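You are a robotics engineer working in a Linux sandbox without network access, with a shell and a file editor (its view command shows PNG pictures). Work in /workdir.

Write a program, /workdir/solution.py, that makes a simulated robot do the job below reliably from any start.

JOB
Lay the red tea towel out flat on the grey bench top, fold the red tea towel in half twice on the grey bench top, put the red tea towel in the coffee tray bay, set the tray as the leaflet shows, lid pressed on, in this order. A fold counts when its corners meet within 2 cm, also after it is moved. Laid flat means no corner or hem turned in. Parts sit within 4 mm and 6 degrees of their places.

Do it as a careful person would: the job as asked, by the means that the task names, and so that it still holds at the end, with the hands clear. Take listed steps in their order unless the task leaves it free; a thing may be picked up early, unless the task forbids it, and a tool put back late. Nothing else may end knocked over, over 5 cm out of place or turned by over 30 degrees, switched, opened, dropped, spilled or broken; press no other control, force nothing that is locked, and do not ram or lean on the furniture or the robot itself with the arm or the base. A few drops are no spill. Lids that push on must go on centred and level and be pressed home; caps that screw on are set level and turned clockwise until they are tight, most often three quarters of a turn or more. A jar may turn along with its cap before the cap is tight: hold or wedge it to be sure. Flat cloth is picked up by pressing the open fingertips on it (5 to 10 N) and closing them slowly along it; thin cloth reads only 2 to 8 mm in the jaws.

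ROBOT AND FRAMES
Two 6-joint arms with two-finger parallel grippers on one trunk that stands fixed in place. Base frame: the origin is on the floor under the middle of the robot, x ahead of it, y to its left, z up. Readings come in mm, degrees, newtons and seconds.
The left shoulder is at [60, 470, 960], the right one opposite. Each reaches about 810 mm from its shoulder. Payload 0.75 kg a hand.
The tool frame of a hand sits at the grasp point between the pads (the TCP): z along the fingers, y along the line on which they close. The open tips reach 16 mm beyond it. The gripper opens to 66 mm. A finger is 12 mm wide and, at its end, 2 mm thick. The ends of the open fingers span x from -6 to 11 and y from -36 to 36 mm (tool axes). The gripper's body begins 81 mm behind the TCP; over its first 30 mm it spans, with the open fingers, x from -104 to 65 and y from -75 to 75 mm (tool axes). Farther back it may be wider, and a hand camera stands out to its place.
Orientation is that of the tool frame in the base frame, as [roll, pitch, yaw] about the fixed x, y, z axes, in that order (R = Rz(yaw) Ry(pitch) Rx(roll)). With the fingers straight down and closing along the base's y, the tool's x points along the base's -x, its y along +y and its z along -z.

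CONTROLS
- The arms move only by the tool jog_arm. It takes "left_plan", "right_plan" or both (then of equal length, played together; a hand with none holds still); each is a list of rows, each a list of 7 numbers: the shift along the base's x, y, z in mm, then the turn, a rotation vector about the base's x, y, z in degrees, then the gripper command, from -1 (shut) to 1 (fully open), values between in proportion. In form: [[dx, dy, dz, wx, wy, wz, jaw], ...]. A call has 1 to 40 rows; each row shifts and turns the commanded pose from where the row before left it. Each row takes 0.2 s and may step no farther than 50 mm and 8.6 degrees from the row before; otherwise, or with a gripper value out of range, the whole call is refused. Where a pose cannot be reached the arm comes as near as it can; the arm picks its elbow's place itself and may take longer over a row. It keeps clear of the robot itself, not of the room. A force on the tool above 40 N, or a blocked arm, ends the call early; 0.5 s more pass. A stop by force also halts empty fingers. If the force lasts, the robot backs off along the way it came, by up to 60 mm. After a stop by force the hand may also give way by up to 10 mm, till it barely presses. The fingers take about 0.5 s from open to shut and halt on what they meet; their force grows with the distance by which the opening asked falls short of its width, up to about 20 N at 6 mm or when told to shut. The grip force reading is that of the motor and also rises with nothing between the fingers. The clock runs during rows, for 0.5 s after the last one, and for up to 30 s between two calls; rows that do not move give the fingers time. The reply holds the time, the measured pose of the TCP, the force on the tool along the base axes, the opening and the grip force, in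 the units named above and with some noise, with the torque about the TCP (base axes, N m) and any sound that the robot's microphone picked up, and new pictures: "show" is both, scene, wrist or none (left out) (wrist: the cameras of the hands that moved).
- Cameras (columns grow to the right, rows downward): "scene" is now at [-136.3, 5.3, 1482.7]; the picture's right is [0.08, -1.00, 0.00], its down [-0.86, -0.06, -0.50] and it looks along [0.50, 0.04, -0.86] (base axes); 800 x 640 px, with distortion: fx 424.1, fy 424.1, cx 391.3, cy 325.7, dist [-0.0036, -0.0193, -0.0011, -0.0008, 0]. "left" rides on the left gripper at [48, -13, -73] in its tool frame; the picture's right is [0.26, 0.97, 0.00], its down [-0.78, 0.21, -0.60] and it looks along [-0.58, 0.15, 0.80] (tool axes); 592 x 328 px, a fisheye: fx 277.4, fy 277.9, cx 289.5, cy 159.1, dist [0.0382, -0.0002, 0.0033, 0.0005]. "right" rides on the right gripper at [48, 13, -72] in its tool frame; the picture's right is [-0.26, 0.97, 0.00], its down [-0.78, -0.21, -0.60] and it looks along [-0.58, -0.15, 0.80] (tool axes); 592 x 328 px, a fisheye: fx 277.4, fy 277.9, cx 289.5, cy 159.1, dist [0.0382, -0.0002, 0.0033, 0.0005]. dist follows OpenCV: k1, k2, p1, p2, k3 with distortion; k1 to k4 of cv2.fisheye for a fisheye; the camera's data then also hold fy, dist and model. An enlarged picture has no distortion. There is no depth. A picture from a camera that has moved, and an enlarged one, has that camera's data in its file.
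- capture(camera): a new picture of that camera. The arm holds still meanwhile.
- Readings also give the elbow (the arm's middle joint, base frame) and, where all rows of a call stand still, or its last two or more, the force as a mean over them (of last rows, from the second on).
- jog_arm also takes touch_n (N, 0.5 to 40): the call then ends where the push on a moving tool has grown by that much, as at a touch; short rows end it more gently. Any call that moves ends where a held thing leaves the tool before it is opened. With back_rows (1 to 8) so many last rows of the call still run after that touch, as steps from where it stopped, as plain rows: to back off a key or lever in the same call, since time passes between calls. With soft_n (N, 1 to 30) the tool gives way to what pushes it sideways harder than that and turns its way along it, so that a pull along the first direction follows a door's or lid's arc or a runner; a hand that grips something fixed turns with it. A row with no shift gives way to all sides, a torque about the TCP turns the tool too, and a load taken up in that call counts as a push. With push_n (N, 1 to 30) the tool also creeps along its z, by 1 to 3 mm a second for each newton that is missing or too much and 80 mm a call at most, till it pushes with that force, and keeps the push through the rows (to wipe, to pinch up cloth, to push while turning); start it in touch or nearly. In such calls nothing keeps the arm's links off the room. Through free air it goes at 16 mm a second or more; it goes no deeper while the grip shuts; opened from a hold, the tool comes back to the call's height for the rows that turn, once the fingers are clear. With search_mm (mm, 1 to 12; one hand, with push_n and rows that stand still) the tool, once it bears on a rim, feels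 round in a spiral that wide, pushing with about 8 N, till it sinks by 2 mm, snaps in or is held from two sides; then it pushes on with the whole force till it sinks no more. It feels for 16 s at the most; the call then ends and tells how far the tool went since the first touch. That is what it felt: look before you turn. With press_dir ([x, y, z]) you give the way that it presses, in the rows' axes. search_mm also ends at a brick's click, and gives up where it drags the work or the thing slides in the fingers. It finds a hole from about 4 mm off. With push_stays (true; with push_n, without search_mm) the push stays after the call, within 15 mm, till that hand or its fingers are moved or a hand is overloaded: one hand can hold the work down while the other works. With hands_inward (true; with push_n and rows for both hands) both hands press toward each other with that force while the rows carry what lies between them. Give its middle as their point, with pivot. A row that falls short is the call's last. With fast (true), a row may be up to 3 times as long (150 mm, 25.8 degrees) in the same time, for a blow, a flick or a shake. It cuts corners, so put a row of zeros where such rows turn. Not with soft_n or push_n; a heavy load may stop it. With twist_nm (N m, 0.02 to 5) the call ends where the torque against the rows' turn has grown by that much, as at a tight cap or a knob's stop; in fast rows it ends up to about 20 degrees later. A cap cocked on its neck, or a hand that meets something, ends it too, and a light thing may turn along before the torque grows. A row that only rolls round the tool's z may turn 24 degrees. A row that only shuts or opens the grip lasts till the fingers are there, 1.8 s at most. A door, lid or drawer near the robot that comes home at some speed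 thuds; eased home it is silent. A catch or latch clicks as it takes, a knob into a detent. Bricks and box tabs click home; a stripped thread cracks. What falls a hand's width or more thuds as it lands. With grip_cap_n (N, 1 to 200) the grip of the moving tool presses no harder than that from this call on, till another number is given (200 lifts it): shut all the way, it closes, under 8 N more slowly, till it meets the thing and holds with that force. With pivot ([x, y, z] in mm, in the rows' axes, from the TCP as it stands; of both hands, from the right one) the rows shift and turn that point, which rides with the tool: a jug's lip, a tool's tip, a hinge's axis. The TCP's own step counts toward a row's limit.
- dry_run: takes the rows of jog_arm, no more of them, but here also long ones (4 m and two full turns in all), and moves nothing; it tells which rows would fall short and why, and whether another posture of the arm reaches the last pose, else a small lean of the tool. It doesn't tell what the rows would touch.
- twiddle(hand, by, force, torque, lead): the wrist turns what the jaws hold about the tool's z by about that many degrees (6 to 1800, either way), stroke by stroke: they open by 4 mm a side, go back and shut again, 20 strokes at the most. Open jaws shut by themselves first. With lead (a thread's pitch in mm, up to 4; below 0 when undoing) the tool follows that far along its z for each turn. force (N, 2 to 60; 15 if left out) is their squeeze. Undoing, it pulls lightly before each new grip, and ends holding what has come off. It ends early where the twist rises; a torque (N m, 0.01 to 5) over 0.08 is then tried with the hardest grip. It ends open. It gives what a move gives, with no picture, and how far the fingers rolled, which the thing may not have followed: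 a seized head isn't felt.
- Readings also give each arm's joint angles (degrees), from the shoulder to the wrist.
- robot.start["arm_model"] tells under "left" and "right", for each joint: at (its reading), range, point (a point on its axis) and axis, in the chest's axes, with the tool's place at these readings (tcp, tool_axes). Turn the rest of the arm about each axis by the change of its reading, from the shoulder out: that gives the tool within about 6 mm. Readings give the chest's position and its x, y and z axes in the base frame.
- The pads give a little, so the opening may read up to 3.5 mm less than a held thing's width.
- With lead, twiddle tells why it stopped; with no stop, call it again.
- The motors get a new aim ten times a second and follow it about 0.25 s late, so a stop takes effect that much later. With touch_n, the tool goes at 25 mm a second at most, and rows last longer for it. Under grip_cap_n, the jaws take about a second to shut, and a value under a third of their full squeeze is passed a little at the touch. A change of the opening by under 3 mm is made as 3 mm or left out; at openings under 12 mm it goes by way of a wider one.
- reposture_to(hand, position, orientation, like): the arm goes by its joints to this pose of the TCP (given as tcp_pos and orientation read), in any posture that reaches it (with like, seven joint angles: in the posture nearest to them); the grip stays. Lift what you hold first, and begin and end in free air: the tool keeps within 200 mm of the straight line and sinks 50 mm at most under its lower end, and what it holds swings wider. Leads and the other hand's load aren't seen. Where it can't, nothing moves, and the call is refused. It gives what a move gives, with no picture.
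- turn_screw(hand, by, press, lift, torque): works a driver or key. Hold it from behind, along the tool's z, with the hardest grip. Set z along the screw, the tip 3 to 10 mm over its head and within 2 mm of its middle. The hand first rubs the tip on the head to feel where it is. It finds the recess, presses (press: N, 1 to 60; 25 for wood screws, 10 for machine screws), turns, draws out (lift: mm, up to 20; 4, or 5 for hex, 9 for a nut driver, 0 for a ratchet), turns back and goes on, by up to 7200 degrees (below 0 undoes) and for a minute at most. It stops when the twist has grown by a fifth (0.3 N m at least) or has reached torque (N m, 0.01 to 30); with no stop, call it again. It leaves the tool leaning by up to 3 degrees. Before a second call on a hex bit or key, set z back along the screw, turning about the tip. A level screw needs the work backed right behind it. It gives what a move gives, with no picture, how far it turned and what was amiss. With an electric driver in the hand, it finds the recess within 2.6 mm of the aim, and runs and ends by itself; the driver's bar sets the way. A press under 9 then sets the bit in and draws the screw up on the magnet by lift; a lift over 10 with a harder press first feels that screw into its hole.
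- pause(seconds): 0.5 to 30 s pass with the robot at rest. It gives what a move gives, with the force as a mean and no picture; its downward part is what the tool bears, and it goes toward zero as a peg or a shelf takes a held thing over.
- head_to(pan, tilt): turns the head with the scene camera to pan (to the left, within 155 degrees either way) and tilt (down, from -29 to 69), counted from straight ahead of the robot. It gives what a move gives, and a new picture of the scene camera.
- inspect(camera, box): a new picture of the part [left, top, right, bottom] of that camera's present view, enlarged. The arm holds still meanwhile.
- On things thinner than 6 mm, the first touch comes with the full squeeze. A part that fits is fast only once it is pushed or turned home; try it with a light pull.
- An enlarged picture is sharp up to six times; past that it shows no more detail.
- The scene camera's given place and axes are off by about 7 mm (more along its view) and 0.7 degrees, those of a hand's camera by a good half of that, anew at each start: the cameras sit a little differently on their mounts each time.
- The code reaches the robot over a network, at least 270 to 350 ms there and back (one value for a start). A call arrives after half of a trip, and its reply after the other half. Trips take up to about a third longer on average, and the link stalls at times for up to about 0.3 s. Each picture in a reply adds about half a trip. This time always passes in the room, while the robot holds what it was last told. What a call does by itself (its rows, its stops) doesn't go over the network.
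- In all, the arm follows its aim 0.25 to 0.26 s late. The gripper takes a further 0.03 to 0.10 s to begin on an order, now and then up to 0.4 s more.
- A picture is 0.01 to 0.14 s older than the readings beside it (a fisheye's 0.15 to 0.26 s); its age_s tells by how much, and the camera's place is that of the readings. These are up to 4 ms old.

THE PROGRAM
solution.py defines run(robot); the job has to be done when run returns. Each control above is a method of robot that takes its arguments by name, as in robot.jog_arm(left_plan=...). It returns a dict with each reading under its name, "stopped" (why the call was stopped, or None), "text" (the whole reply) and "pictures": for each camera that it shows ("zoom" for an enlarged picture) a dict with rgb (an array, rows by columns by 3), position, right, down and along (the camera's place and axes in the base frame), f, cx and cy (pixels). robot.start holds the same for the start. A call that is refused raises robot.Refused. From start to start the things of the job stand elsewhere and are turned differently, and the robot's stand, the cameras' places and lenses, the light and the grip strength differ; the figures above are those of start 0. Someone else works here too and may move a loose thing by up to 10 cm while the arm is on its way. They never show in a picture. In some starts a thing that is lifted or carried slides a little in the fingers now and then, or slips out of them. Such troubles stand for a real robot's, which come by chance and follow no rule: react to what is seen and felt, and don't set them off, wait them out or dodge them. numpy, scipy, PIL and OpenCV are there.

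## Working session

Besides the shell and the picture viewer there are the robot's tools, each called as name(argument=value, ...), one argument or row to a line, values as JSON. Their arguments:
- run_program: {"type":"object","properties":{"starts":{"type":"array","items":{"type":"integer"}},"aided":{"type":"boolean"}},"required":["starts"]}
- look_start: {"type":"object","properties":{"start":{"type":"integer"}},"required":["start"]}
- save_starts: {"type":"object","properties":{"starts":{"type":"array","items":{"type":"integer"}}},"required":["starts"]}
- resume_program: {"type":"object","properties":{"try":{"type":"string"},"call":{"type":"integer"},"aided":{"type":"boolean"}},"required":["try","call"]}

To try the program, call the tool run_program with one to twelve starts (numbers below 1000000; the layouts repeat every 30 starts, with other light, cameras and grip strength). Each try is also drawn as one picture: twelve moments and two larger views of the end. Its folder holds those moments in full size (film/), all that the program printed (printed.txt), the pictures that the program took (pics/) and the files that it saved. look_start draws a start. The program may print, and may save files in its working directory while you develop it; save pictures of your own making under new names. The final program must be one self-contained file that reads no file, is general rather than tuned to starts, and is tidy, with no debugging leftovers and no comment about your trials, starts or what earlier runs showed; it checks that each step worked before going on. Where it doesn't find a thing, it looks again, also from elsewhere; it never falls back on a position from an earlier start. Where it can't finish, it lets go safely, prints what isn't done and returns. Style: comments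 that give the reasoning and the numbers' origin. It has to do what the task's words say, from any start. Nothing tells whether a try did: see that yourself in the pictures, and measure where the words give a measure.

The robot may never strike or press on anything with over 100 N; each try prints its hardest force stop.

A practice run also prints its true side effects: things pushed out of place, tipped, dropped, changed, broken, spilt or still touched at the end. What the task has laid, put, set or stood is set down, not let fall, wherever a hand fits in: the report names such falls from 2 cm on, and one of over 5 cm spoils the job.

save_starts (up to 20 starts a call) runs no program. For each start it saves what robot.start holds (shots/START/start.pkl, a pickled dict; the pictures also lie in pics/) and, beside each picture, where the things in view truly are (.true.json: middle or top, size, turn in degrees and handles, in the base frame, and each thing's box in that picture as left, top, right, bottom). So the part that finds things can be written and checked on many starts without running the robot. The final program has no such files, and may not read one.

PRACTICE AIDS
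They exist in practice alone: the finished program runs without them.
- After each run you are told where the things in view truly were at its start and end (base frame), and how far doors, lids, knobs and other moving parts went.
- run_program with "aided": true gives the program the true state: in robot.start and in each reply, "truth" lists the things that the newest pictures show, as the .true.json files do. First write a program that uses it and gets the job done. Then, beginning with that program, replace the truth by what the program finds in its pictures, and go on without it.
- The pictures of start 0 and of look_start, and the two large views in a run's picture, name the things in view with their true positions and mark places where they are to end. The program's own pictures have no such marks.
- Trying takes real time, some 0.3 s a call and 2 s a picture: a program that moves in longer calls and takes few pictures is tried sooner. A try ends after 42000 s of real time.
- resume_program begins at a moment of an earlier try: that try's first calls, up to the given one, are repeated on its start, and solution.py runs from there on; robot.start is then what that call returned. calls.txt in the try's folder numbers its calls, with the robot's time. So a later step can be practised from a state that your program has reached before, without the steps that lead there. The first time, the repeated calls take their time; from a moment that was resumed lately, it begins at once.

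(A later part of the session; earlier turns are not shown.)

View /workdir/tmp/m.png

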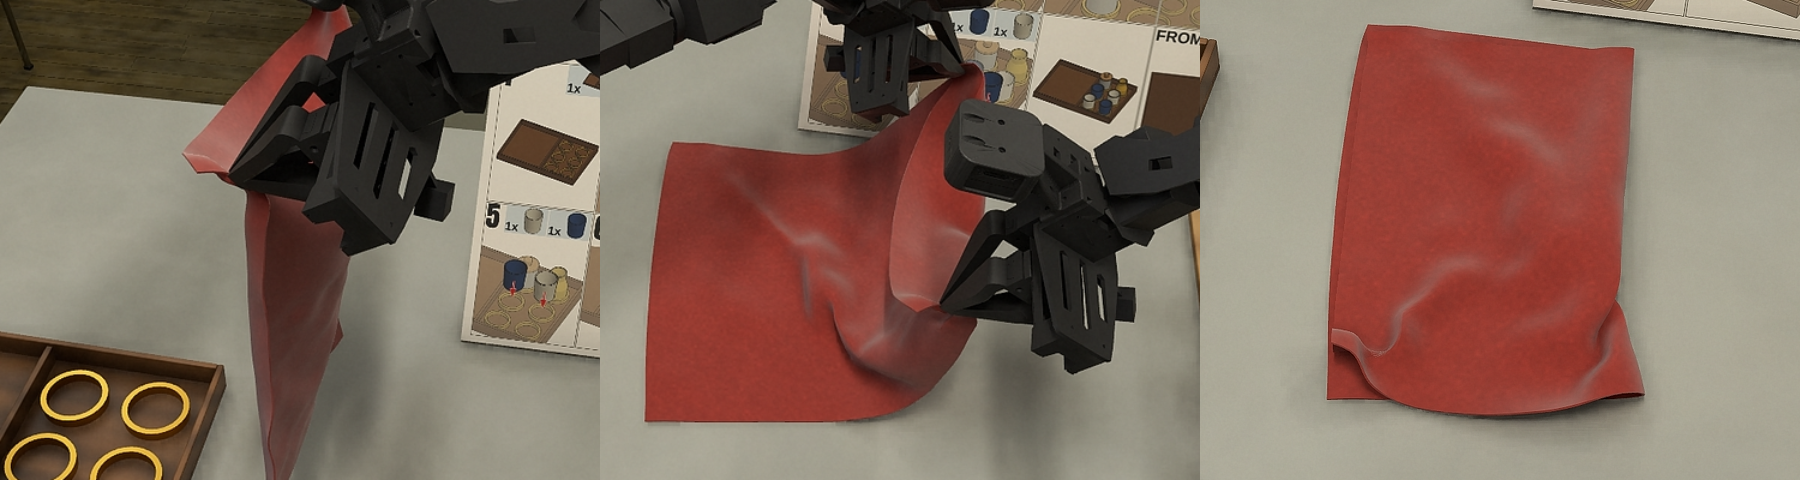

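```bash
cd /workdir && ls dev && cat dev/core.py
```

```text
core.py
dbg.py
e.py
lay.py
lib0.py
pinch.py
towel.py
towel_old.py
vis.py
wrap.py
import cv2
import numpy as np
from scipy import ndimage
from scipy.optimize import least_squares
from scipy.spatial import cKDTree
from scipy.spatial.transform import Rotation

# ---------------------------------------------------------------------------
# Geometry (mm, degrees, base frame)
# ---------------------------------------------------------------------------

UP = np.array([0.0, 0.0, 1.0])


def vec(*a):
    return np.array(a, float)


def unit(v):
    v = np.asarray(v, float)
    return v / (np.linalg.norm(v) + 1e-12)


def flat(v):
    return vec(v[0], v[1], 0)


def at_height(p, z):
    return vec(p[0], p[1], z)


def dist(a, b):
    """Distance as seen from above."""
    return float(np.hypot(a[0] - b[0], a[1] - b[1]))


def heading(v):
    return float(np.degrees(np.arctan2(v[1], v[0])))


def toward(deg):
    return vec(np.cos(np.radians(deg)), np.sin(np.radians(deg)), 0)


def wrap(deg):
    return (deg + 180) % 360 - 180


def turn(axis, deg):
    return Rotation.from_rotvec(unit(axis) * deg, degrees=True).as_matrix()


def about_y(deg):
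    return turn([0, 1, 0], deg)


def about_z(deg):
    return turn(UP, deg)


def rotation_vector(R):
    return Rotation.from_matrix(R).as_rotvec(degrees=True)


def between(R0, R1, t):
    return Rotation.from_rotvec(rotation_vector(R1 @ R0.T) * t, degrees=True).as_matrix() @ R0


def down(camera_side):
    """Fingers straight down, the hand camera (tool x) toward the given heading."""
    return about_z(camera_side + 180) @ about_y(180)


def leaning(R, way, deg):
    """R with the fingertips swung toward the horizontal direction `way`."""
    return turn(np.cross(flat(way), UP), deg) @ R


# ---------------------------------------------------------------------------
# Cameras
# ---------------------------------------------------------------------------

class View:
    """One picture with the geometry of the camera that took it."""

    def __init__(self, pic):
        self.rgb = np.ascontiguousarray(pic["rgb"])
        self.position = np.array(pic["position"], float)
        self.axes = np.column_stack([pic["right"], pic["down"], pic["along"]]).astype(float)
        self.f = vec(pic["f"], pic.get("fy", pic["f"]))
        self.centre = vec(pic["cx"], pic["cy"])
        self.k = np.array(pic.get("dist", np.zeros(5)), float)
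        self.fisheye = pic.get("model") == "fisheye"

    def _bend(self, xy):
        x, y = xy[..., 0], xy[..., 1]
        k1, k2, p1, p2, k3 = self.k
        r2 = x * x + y * y
        s = 1 + r2 * (k1 + r2 * (k2 + r2 * k3))
        return np.stack([x * s + 2 * p1 * x * y + p2 * (r2 + 2 * x * x),
                         y * s + p1 * (r2 + 2 * y * y) + 2 * p2 * x * y], -1)

    def _spread(self, t):
        return 1 + sum(k * t ** (2 * i + 2) for i, k in enumerate(self.k))

    def pixel(self, points):
        d = (np.asarray(points, float) - self.position) @ self.axes
        if self.fisheye:
            r = np.hypot(d[..., 0], d[..., 1]) + 1e-9
            t = np.arctan2(r, d[..., 2])
            xy = d[..., :2] * (t * self._spread(t) / r)[..., None]
        else:
            xy = self._bend(d[..., :2] / np.maximum(d[..., 2:], 1e-3))
        return self.centre + self.f * xy

    def ray(self, uv):
        seen = (np.asarray(uv, float) - self.centre) / self.f
        if self.fisheye:
            r = np.linalg.norm(seen, axis=-1, keepdims=True) + 1e-9
            t = r
            for _ in range(6):
                t = r / self._spread(t)
            d = np.concatenate([seen / r * np.sin(t), np.cos(t)], -1)
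        else:
            xy = seen
            for _ in range(6):
                xy = xy + seen - self._bend(xy)
            d = np.concatenate([xy, np.ones_like(xy[..., :1])], -1)
            d /= np.linalg.norm(d, axis=-1, keepdims=True)
        return d @ self.axes.T

    def on_level(self, uv, z):
        d = self.ray(uv)
        return self.position + d * ((z - self.position[2]) / np.minimum(d[..., 2], -1e-3))[..., None]


# ---------------------------------------------------------------------------
# Arms
# ---------------------------------------------------------------------------

# Link lengths and the upper arm's crank, as robot.start["arm_model"] gives them.
UPPER_ARM, FOREARM, HAND, CRANK = 305.9, 300.0, 200.0, 11.31
TIP = 16.0          # the fingertips reach this far beyond the TCP
FULL_WIDTH = 66.0
# Half the play that friction leaves between aim and reading in waist, shoulder and elbow.
PLAY = vec(0.25, 0.58, 0.48)


class Arm:
    """One arm. Every move is planned from the measured pose, with the joints' play taken up."""

    def __init__(self, bot, name):
        self.bot, self.name = bot, name
        self.side = 1 if name == "left" else -1
        self.shoulder = vec(60, 470 * self.side, 960)
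        self.slack = np.zeros(3)    # the side of its play on which each joint rests, -1 to 1
        self.press = 0.0            # how far the command lies below a surface that the hand bears on
        self.jaw = 1.0 if self.width > 30 else -1.0

    p = property(lambda self: np.array(self.bot.now[self.name + "_tcp_pos"], float))
    R = property(lambda self: Rotation.from_euler("xyz", self.bot.now[self.name + "_orientation"], degrees=True).as_matrix())
    width = property(lambda self: self.bot.now[self.name + "_gripper_width"])
    force = property(lambda self: np.array(self.bot.now[self.name + "_ft_force"], float))

    def bearing(self, p):
        return heading(np.asarray(p) - self.shoulder)

    def radial(self, p, pitch, roll=0):
        """The tool in the arm's own plane: pitch 0 is level, 90 down; roll 0 has the camera below."""
        return about_z(self.bearing(p)) @ about_y(90 + pitch) @ about_z(roll)

    def joints(self, p, R):
        """Waist, shoulder, elbow, forearm roll, wrist pitch and wrist roll for a pose."""
        w = p - HAND * R[:, 2] - self.shoulder
        d = min(np.linalg.norm(w), UPPER_ARM + FOREARM - 0.01)
        lift = np.degrees(np.arccos((UPPER_ARM ** 2 + d * d - FOREARM ** 2) / (2 * UPPER_ARM * d)))
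        bend = np.degrees(np.arccos((d * d - UPPER_ARM ** 2 - FOREARM ** 2) / (2 * UPPER_ARM * FOREARM)))
        waist = heading(w)
        shoulder = np.degrees(np.arctan2(np.hypot(w[0], w[1]), w[2])) - lift - CRANK
        M = (about_z(waist) @ about_y(shoulder + bend + CRANK)).T @ R
        pitch, roll = np.degrees(np.arccos(np.clip(M[2, 2], -1, 1))), heading(M[:, 2])
        N = (about_z(roll) @ about_y(pitch)).T @ M
        return vec(waist, shoulder, bend + CRANK, roll, pitch, heading(N[:, 0]))

    def pose(self, q):
        waist = about_z(q[0])
        fore = waist @ about_y(q[1] + q[2])
        R = fore @ about_z(q[3]) @ about_y(q[4]) @ about_z(q[5])
        upper = waist @ about_y(q[1] + CRANK)
        return self.shoulder + UPPER_ARM * upper[:, 2] + FOREARM * fore[:, 2] + HAND * R[:, 2], R

    def reaches(self, p, R):
        """True with a few degrees in hand at the shoulder (70), elbow and wrist (126, 175) limits."""
        q = self.joints(p, R)
        return q[1] < 66 and q[2] > 28 and abs(q[3]) < 168 and 8 < q[4] < 121 and abs(q[5]) < 168

    def _aim(self, p, R, slack):
        """The command that brings the arm to rest at a pose, given its sag and its play."""
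        q = self.joints(p, R)
        q[:3] += vec(0, -0.0022 * dist(p, self.shoulder), -0.5) + PLAY * slack
        return self.pose(q)

    def aims(self, way):
        """Commands for the present pose and for each (p, R) of a way."""
        p0, R0 = self.p, self.R
        out = [self._aim(p0 - self.press * UP, R0, self.slack)]
        self.press = 0.0
        for p, R in way:
            p, R = np.asarray(p, float), R0 if R is None else R
            t = 1 - min(1.0, 15 / (np.linalg.norm(p - p0) + 1e-6))
            change = (self.joints(p, R) - self.joints(p0 + (p - p0) * t, between(R0, R, t)))[:3]
            self.slack = np.where(np.abs(change) > 0.09, np.sign(change), self.slack)
            out.append(self._aim(p, R, self.slack))
            p0, R0 = p, R
        return out

    def arc(self, p, R, n=8, start=None):
        """Waypoints along which all joints turn evenly, so that the wrist never flips."""
        q0, q1 = self.joints(*(start or (self.p, self.R))), self.joints(p, R)
        return [self.pose(q0 + (q1 - q0) * t) for t in np.linspace(0, 1, n + 1)[1:]]

    def move(self, *way, **how):
        return self.bot.move({self: way}, **how)

    def go(self, p, R=None, **how):
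        return self.move((p, R), **how)

    def bear(self, p, R, **how):
        """Aim at a pose below a surface: the soft arm then presses with about 1.3 N for each mm."""
        reply = self.go(p, R, **how)
        self.press = 0.0 if reply["stopped"] else max(0.0, self.p[2] - p[2])
        return reply

    def settle(self, p, R, within=1.5, tries=4, **how):
        """Go to a pose and correct until the reading agrees with it."""
        for _ in range(tries):
            self.go(p, R, **how)
            if np.linalg.norm(self.p - p) < within:
                break

    def rows(self, rows, **options):
        self.jaw = rows[-1][6]
        return self.bot.call("jog_arm", **{self.name + "_plan": np.array(rows, float).tolist()}, **options)

    def grip(self, width, **options):
        return self.rows([[0, 0, 0, 0, 0, 0, jaw_for(width)]], **options)

    def swing(self, p, R, **how):
        return self.move(*self.arc(p, R), **how)

    def look(self):
        return View(self.bot.call("capture", camera=self.name)["pictures"][self.name])


def jaw_for(width):
    return float(np.clip(2 * width / FULL_WIDTH - 1, -1, 1))


class Bot:
    """The robot with its latest readings."""

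    def __init__(self, robot):
        self.robot = robot
        self.now = dict(robot.start)
        self.scene = View(robot.start["pictures"]["scene"]) if "scene" in robot.start.get("pictures", {}) else None
        self.left, self.right = Arm(self, "left"), Arm(self, "right")

    def call(self, control, **arguments):
        reply = getattr(self.robot, control)(**arguments)
        self.now.update(reply)
        if "scene" in reply.get("pictures", {}):
            self.scene = View(reply["pictures"]["scene"])
        return reply

    def move(self, ways, step=35, twist=7.5, width=None, **options):
        """Move one arm or both in step through their waypoints; `step` is mm per 0.2 s row."""
        aims = {arm: arm.aims(way) for arm, way in ways.items()}
        plans = {arm: [] for arm in ways}
        for i in range(len(next(iter(ways.values())))):
            legs = {arm: np.concatenate([a[i + 1][0] - a[i][0], rotation_vector(a[i + 1][1] @ a[i][1].T)])
                    for arm, a in aims.items()}
            n = int(np.ceil(max(max(np.linalg.norm(leg[:3]) / step, np.linalg.norm(leg[3:]) / twist, 1)
                                for leg in legs.values())))
            for arm, leg in legs.items():
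                if width is not None:
                    arm.jaw = jaw_for(width)
                plans[arm] += [(leg / n).tolist() + [arm.jaw]] * n
        for first in range(0, len(next(iter(plans.values()))), 40):
            reply = self.call("jog_arm", **{arm.name + "_plan": rows[first:first + 40] for arm, rows in plans.items()},
                              **options)
            if reply["stopped"]:
                break
        return reply

    def zoom(self, point, size):
        """An enlarged picture, `size` scene pixels wide, around a point."""
        rows, columns = self.scene.rgb.shape[:2]
        half = np.minimum(vec(size, 0.8 * size), vec(columns, rows)) / 2
        middle = np.clip(self.scene.pixel(point), half, vec(columns, rows) - half)
        box = [int(a) for a in (*(middle - half), *(middle + half))]
        return View(self.call("inspect", camera="scene", box=box)["pictures"]["zoom"])
```

```bash
cd /workdir && cat dev/towel.py dev/pinch.py
```

```text
# ---------------------------------------------------------------------------
# The towel
# ---------------------------------------------------------------------------

BENCH = 740.0
HELD = 0.8


def red(view):
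    """Red cloth: green and blue both far under red and close to each other, unlike wood."""
    r, g, b = np.moveaxis(cv2.GaussianBlur(view.rgb, (0, 0), 0.8).astype(np.float32) + 4, -1, 0)
    mask = (r - g > 0.17 * r) & (np.abs(g - b) < 0.33 * (r - g)) & (r > 35)
    return cv2.morphologyEx(mask.astype(np.uint8), cv2.MORPH_OPEN, np.ones((3, 3), np.uint8))


def outlines(mask, least=150):
    """Outlines of the patches of a mask, the largest first."""
    found = cv2.findContours(mask, cv2.RETR_EXTERNAL, cv2.CHAIN_APPROX_NONE)[0]
    return [c[:, 0].astype(float) for c in sorted(found, key=cv2.contourArea, reverse=True)
            if cv2.contourArea(c) >= least]


def meet(origins, rays):
    """The point nearest to some rays, and by how much the farthest of them misses it."""
    across = [np.eye(3) - np.outer(d, d) for d in rays]
    point = np.linalg.solve(sum(across), sum(A @ o for A, o in zip(across, origins)))
    return point, max(np.linalg.norm(A @ (point - o)) for A, o in zip(across, origins))


def hanging_outline(view, plumb):
    """The outline of the hanging towel, on the upright plane through `plumb` that faces the camera."""
    facing = unit(flat(plumb - view.position))
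    for outline in outlines(red(view)):
        d = view.ray(outline)
        points = view.position + d * ((plumb - view.position) @ facing / np.maximum(d @ facing, 0.05))[:, None]
        if np.hypot(*(points - plumb)[:, :2].T).min() < 90:
            return points
    return None


def lowest(points):
    return points[points[:, 2] < points[:, 2].min() + 1].mean(0)



class Corner:
    """A vertex of the towel's outline with the directions of the two edges that leave it."""

    def __init__(self, ring, i):
        n = len(ring)
        self.index, self.tip = i, ring[i]
        self.legs, middles = [], []
        for way in (1, -1):
            leg = ring[(i + way * np.arange(5, 28)) % n]
            along = np.linalg.svd(leg - leg.mean(0))[2][0]
            self.legs.append(along * np.sign(along @ (leg[-1] - leg[0])))
            middles.append(leg.mean(0))
        self.angle = float(np.degrees(np.arccos(np.clip(self.legs[0] @ self.legs[1], -1, 1))))
        self.inward = unit(sum(self.legs))
        self.point = self.tip
        if 40 < self.angle < 140:
            self.point = meet(middles, self.legs)[0]
        self.blunt = dist(self.point, self.tip)


class Spread:
    """The towel as it lies on the bench: its outline, a point every 2 mm, and the corners of that."""

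    def __init__(self, view):
        outline = view.on_level(outlines(red(view))[0], BENCH + 2)
        outline = ndimage.gaussian_filter1d(outline, 1.5, axis=0, mode="wrap")
        run = np.concatenate([[0], np.cumsum(np.linalg.norm(np.diff(outline, axis=0), axis=1))])
        ring = np.column_stack([np.interp(np.arange(0, run[-1], 2), run, outline[:, k]) for k in range(3)])
        self.area = cv2.contourArea(ring[:, :2].astype(np.float32), oriented=True)
        self.ring = ring = ring if self.area > 0 else ring[::-1]
        self.area = abs(self.area)
        back, on = ring - np.roll(ring, 12, 0), np.roll(ring, -12, 0) - ring
        bend = np.degrees(np.arctan2(np.cross(back, on)[:, 2], (back * on).sum(1)))
        peaks = (bend == ndimage.maximum_filter1d(bend, 25, mode="wrap")) & (bend > 35)
        self.corners = [Corner(ring, i) for i in np.flatnonzero(peaks)]


def upright(arm, spot, closing, later=0):
    """Fingers closing along a level direction, leaning about it only as far as the reach demands."""
    side = heading(closing) + 90
    if abs(wrap(side + later / 2 - arm.bearing(spot))) < 90:
        side += 180
    outward = toward(side) * np.sign(toward(side) @ (spot - arm.shoulder))
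    for lean in range(0, 46, 5):
        R = leaning(down(side), outward, lean)
        if all(arm.reaches(at_height(spot, BENCH - 4) - TIP * R[:, 2], leaning(R, closing, tilt)) for tilt in (-9, 6)):
            return R
    return None


def travel(arm, p, R, height=880):
    """A way to a pose: straight up to a height that clears everything on the bench, across, and down."""
    start = at_height(arm.p, max(arm.p[2], height)), arm.R
    return [start, *arm.arc(at_height(p, max(p[2], height)), R, start=start), (p, R)]


def hold_pose(arm):
    p = vec(350, 30 * arm.side, 1480)
    return p, arm.radial(p, -15)


def catch_pose(arm, p):
    return about_z(-20 * arm.side) @ arm.radial(p, -25, 180)


def wait_pose(arm):
    p = at_height(arm.shoulder + 420 * toward(-38 * arm.side), 1150)
    return p, catch_pose(arm, p)


def catch(bot, arm, holder):
    """Take the lowest corner of the hanging towel."""
    plumb = holder.p
    bot.call("pause", seconds=1)
    points = hanging_outline(bot.zoom(at_height(plumb, 1130), 380), plumb)
    tip = at_height(plumb, lowest(points)[2]); L('scene tip',lowest(points))
    R = catch_pose(arm, tip)
    ahead = unit(flat(R[:, 2]))
    across = np.cross(UP, ahead)
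    origins, rays = [], []
    for side in (-1, 1):
        arm.go(tip - 105 * ahead + 55 * side * across, R, width=FULL_WIDTH)
        view = arm.look()
        origins.append(view.position)
        rays.append(unit(lowest(hanging_outline(view, tip)) - view.position))
    tip, miss = meet(origins, rays)
    C=corners(bot); L('tip',tip,'miss %.1f'%miss,'true',C[np.argmin(C[:,2])],'length %.0f'%(plumb[2]-tip[2]))
    arm.go(tip - 50 * ahead - 22 * UP, R)
    points = hanging_outline(arm.look(), tip)
    low = lowest(points)
    band = points[(np.abs(points[:, 2] - low[2] - 22) < 3) & (np.hypot(*(points - low)[:, :2].T) < 70)] @ across
    grasp = low + across * ((band.min() + band.max()) / 2 - low @ across) + 20 * UP - 4 * ahead
    L('low',low,'width %.0f'%np.ptp(band),'grasp',grasp)
    arm.move((grasp - 45 * UP - 30 * ahead, R), (grasp - 45 * UP, R), (grasp - 15 * UP, R), step=20)
    arm.go(grasp, R, step=8); arm.look()
    arm.grip(0); st(arm,'caught'); arm.look(); C=corners(bot); L('  corner in tool',(C[np.argmin(C[:,2])]-arm.p)@arm.R)
    if arm.width > HELD:
        return plumb[2] - tip[2]
    arm.grip(FULL_WIDTH)
    arm.go(tip - 105 * ahead - 30 * UP, R)
    return None



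def park_pose(arm):
    p = vec(330, 560 * arm.side, 1060)
    return p, down(arm.bearing(p) + 180)


def park(bot, *arms):
    bot.move({arm: [(at_height(arm.p, max(arm.p[2], 900)), None)]
              + arm.arc(*park_pose(arm), start=(at_height(arm.p, max(arm.p[2], 900)), arm.R)) for arm in arms}, step=45)


def tilted(arm, p, R, lean):
    return p, leaning(R, toward(arm.bearing(p)), lean)


def hem_spot(corner, leg, along=30, inside=12):
    """A pinch across a hem next to its corner: where, and the line of closing."""
    e = corner.legs[leg]
    n = np.cross(UP, e) * np.sign(np.cross(UP, e) @ corner.inward)
    return corner.point + along * e + inside * n, n

PRESS = dict(push_n=6, press_dir=[0, 0, -1])


class Hem:
    """Where to pinch a hem: `along` mm from its corner, the inner finger `depth` mm onto the cloth."""

    def __init__(self, corner, leg, other_leg, along=20, depth=33):
        self.corner, self.leg, self.other_leg = flat(corner), unit(flat(leg)), unit(flat(other_leg))
        self.inward = np.cross(UP, self.leg) * np.sign(np.cross(UP, self.leg) @ self.other_leg)
        self.width = depth + 14
        self.offset = along * self.leg + (depth - self.width / 2) * self.inward

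    def seen(self, view, level, reach):
        """The corner as a hand's picture shows it; `level` maps bench points into that hand's frame."""
        a, b = np.mgrid[-70:71, -70:71]
        wedge = self.corner + a[..., None] * self.leg + b[..., None] * self.other_leg
        uv = view.pixel(level(wedge)).astype(np.float32)
        cloth = red(view)
        light = view.rgb.max(2)
        bare = (light > 0.4 * np.percentile(light, 90)) & (cloth == 0)
        votes = cloth.astype(np.float32) - cv2.erode(bare.astype(np.uint8), np.ones((3, 3), np.uint8))
        votes = cv2.remap(votes, uv[..., 0], uv[..., 1], cv2.INTER_LINEAR)
        gain = votes[::-1, ::-1].cumsum(0).cumsum(1)[::-1, ::-1] - 0.1 * (a * a + b * b)
        best = np.unravel_index(np.argmax(np.where(np.maximum(abs(a), abs(b)) <= reach, gain, -np.inf)), a.shape)
        im=np.dstack([np.clip(-votes,0,1)*200,np.clip(-votes,0,1)*200,abs(votes)*200]).astype(np.uint8); im[best[0]]=im[:,best[1]]=(0,255,0); dbg(im)
        return wedge[best]


def tips(arm):
    return arm.p + TIP * arm.R[:, 2]


def still(arm, n):
    return [[0, 0, 0, 0, 0, 0, arm.jaw]] * n


def level_fingers(arm, inward):
    """Roll the pressed hand from its inner finger over until the outer one touches too."""
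    arm.rows(still(arm, 6), **PRESS)
    arm.rows([[0, 0, 0, *(0.8 * np.cross(inward, UP)), arm.jaw]] * 23, twist_nm=0.15, **PRESS)


def close_on_cloth(arm, inward, sweep=1.0):
    """Close slowly under pressure. The hand follows so that the inner finger keeps its place."""
    widths = np.append(np.linspace(arm.width, 12, 7), [0, 0, 0])
    arm.rows(still(arm, 8) + [[*(sweep * less / 2 * inward), *(0.07 * np.cross(inward, UP)), jaw_for(width)]
                              for less, width in zip(-np.diff(widths), widths[1:])], **PRESS)
    arm.grip(0)


def holding(arm):
    return arm.width > HELD


def pinch(bot, hems, later=0):
    """Pinch hems, {arm: Hem}, and raise them a little. Returns each corner's offset from its fingertips."""
    Rs = {arm: upright(arm, hem.corner + hem.offset, hem.inward, later) for arm, hem in hems.items()}
    def over(arm, height, tilt=0):
        R = leaning(Rs[arm], hems[arm].inward, tilt)
        return at_height(hems[arm].corner + hems[arm].offset, height) - TIP * R[:, 2], R
    bot.move({arm: travel(arm, *over(arm, BENCH + 40, -9)) for arm in hems}, width=max(h.width for h in hems.values()), step=45)
    offsets = {}
    for arm, hem in hems.items():
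        c0=hem.corner; t=bot.now['clock']
        hem.corner = hem.seen(arm.look(), lambda p: at_level(p, BENCH + 2), 30); L('   coarse',hem.corner-c0)
        arm.move(over(arm, BENCH + 25, -9), over(arm, BENCH + 10, -9), step=12)
        level_fingers(arm, hem.inward); L('   level %.1f'%(rotation_vector(arm.R@Rs[arm].T)@np.cross(hem.inward,UP)),tips(arm))
        Rs[arm], touch = arm.R, tips(arm)[2]
        slope = arm.R[2, 1] * flat(arm.R[:, 1])
        for attempt in range(3):
            arm.move((arm.p + 20 * UP, None), over(arm, touch + 14), step=12, width=hem.width)
            centre = tips(arm); c0=hem.corner
            hem.corner = hem.seen(arm.look(), lambda p: at_level(p, touch + (p - centre) @ slope), 25); L('   fine',hem.corner-c0)
            arm.settle(*over(arm, touch + 6), step=8); L('   off aim',arm.p-over(arm,touch+6)[0])
            close_on_cloth(arm, hem.inward); st(arm,'closed')
            offsets[arm] = flat(hem.corner - tips(arm))
            arm.go(arm.p + 14 * UP, step=8); st(arm,'raised, %.1f s, corner along %.0f in %.0f'%(bot.now['clock']-t,offsets[arm]@hem.leg,offsets[arm]@hem.inward))
            if holding(arm):
                break
        else:
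            return None
    return offsets


def at_level(points, z):
    return np.concatenate([points[..., :2], np.broadcast_to(z, points.shape[:-1])[..., None]], -1)
```

```bash
cd /workdir && cat dev/dbg.py dev/lay.py dev/e.py dev/wrap.py be.sh z.sh; ls runs | tail -20
```

```text
import pickle
np.set_printoptions(precision=1,suppress=True,linewidth=170)
_f=open('log.txt','w'); _n=[0]
def L(*a): print(*a,file=_f,flush=True)
_call=Bot.call
def _c(self,control,**k):
    r=_call(self,control,**k); _n[0]+=1
    if r.get('stopped'): L('   STOP',_n[0],r['stopped'][:100])
    for l in r['text'].split('\n'):
        if 'sound' in l or 'short' in l: L('   ',_n[0],l[:140])
    return r
Bot.call=_c
def st(a,tag=''): L(_n[0],tag,a.bot.now['clock'],a.name[0],'p',a.p,'F',a.force,'w',a.width,a.bot.now[a.name+'_grasp_force'])
def towel(b):
    t=[x for x in b.now.get('truth',[]) if x['name']=='red tea towel']
    return t[0] if t else None
def pt(b,tag=''):
    t=towel(b); L(_n[0],tag,'towel',t and (np.array(t['own_corners']).astype(int).tolist(),t['top_z'],t['lies_open']))
def corners(b): return np.array(towel(b)['own_corners'],float)
def thing(b,n): return [x for x in b.now['truth'] if x['name']==n][0]
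def look(b,tag,yc=-30):
    v=b.zoom(vec(430,yc,740),400); s=Spread(v); pt(b,tag)
    L('  area %.0f'%(s.area/1000),[(c.point[:2].astype(int).tolist(),int(c.angle),int(c.blunt)) for c in s.corners]); return s
_k=[0]
def dbg(im): _k[0]+=1; cv2.imwrite('dbg%03d.png'%_k[0],im)
def quad(s):
    c=sorted(s.corners,key=lambda c:c.point[0]); n=sorted(c[:2],key=lambda c:-c.point[1]); f=sorted(c[-2:],key=lambda c:-c.point[1])
    return [k.point for k in (n[0],n[1],f[0],f[1])]
def fit(a,p,R):
    for lean in range(0,60,3):
        if a.reaches(*tilted(a,p,R,lean)): break
    return tilted(a,p,R,lean)
def carrier(b,apart=0,extra=0):
    l,r=b.left,b.right; h0=heading(l.p-r.p); half=dist(l.p,r.p)/2+extra/2
    side={a:heading(a.R[:,1])+90 for a in (l,r)}
    def poses(c,h,z,half=half):
        out={}
        for a in (l,r):
            p=at_height(c+a.side*half*toward(h),z); R=leaning(down(side[a]+h-h0),-a.side*toward(h),apart)
            out[a]=fit(a,p,R)
        return out
    def go(*pts,**k):
        P=[poses(*q) for q in pts]; b.move({a:[w[a] for w in P] for a in (l,r)},**k)
    return go,(l.p+r.p)/2,h0
def drag(b,a,spot,shift,push=3):
    R=leaning(down(a.bearing(spot)+180),toward(a.bearing(spot)),10); p=at_height(spot,BENCH+3)-TIP*R[:,2]
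    a.move(*travel(a,p+25*UP,R),width=0,step=45); a.go(p+8*UP,R,step=10)
    a.rows([[0,0,0,0,0,0,-1]]*8,push_n=push,press_dir=[0,0,-1])
    n=int(np.linalg.norm(shift)/3)+1
    a.rows([[*(shift/n),0,0,0,-1]]*n,push_n=push,press_dir=[0,0,-1])
    a.go(a.p+40*UP); park(b,a)
def near(b,p):
    C=corners(b); return flat(C[np.argmin(np.hypot(*(C-p)[:,:2].T))])
def run(robot):
    b=Bot(robot); l,r=b.left,b.right; b.call('capture',camera='scene')
    s=look(b,'start'); nl,nr,fl,fr=quad(s); c={l:near(b,fl),r:near(b,nl)}
    off=pinch(b,{l:Hem(fl,fr-fl,nl-fl),r:Hem(nl,nr-nl,fl-nl)}); b.zoom(vec(430,-30,740),400); pt(b); L('call',_n[0])
    L(off[l],off[r]); off={a:flat(c[a]-a.p) for a in (l,r)}; L(off[l],off[r]); R={a:a.R for a in (l,r)}; half=dist(l.p,r.p)/2+3; X=420
    def go(*pts,**k): b.move({a:[fit(a,vec(X+a.side*half,y,z),R[a]) for y,z in pts] for a in (l,r)},**k)
    go((135,800),(100,950),(100,1145),(150,1145),step=25); st(l); st(r); b.call('pause',seconds=1); b.zoom(vec(400,100,900),400); pt(b)
    if not (holding(l) and holding(r)): return
    go((145,1120),(125,1090),(20,995),(-90,920),step=15); st(l); st(r); b.zoom(vec(400,30,800),400); pt(b); L('call',_n[0])
    C=corners(b); low=C[C[:,2]<760]; T={l:low[np.argmax(low[:,0])]-off[l],r:low[np.argmin(low[:,0])]-off[r]}
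    b.move({a:[fit(a,at_height(T[a],z)+vec(0,dy,0),R[a]) for dy,z in ((-130,900),(-50,850),(-5,810))] for a in (l,r)},step=15)
    b.move({a:[fit(a,at_height(T[a],778),R[a])] for a in (l,r)},step=10); st(l); st(r); b.zoom(vec(400,30,800),400); pt(b)
    b.move({a:[(a.p,None)] for a in (l,r)},width=50); b.call('pause',seconds=0.5)
    b.move({a:[(a.p+vec(10*a.side,0,40),None)] for a in (l,r)},step=12); park(b,l,r)
    b.zoom(vec(400,30,740),250); pt(b); L('call',_n[0])
_run=run
def run(robot):
    try: _run(robot)
    except Exception:
        import traceback; L(traceback.format_exc()[-900:])
#!/bin/bash
cd /workdir; ./b.sh dev/core.py dev/towel.py dev/pinch.py dev/dbg.py dev/lay.py dev/e.py dev/wrap.py
#!/bin/bash
# z.sh n cols width [kind]: log of newest run + montage of its last n zooms
cd /workdir; d=$(./last.sh); cat $d/log.txt | cut -c1-190; python3 tmp/mont.py tmp/m.png ${2:-3} ${3:-520} $(ls $d/pics/*${4-zoom}.png | tail -${1:-6})
027_start2
028_start2
029_start2
030_start2
031_start2
032_start2
033_start2
034_start2
035_start2
036_start2
037_start2
038_start2
039_start2
040_start2
041_start2
042_start2
043_start2
044_start2
045_start2
046_start2
```

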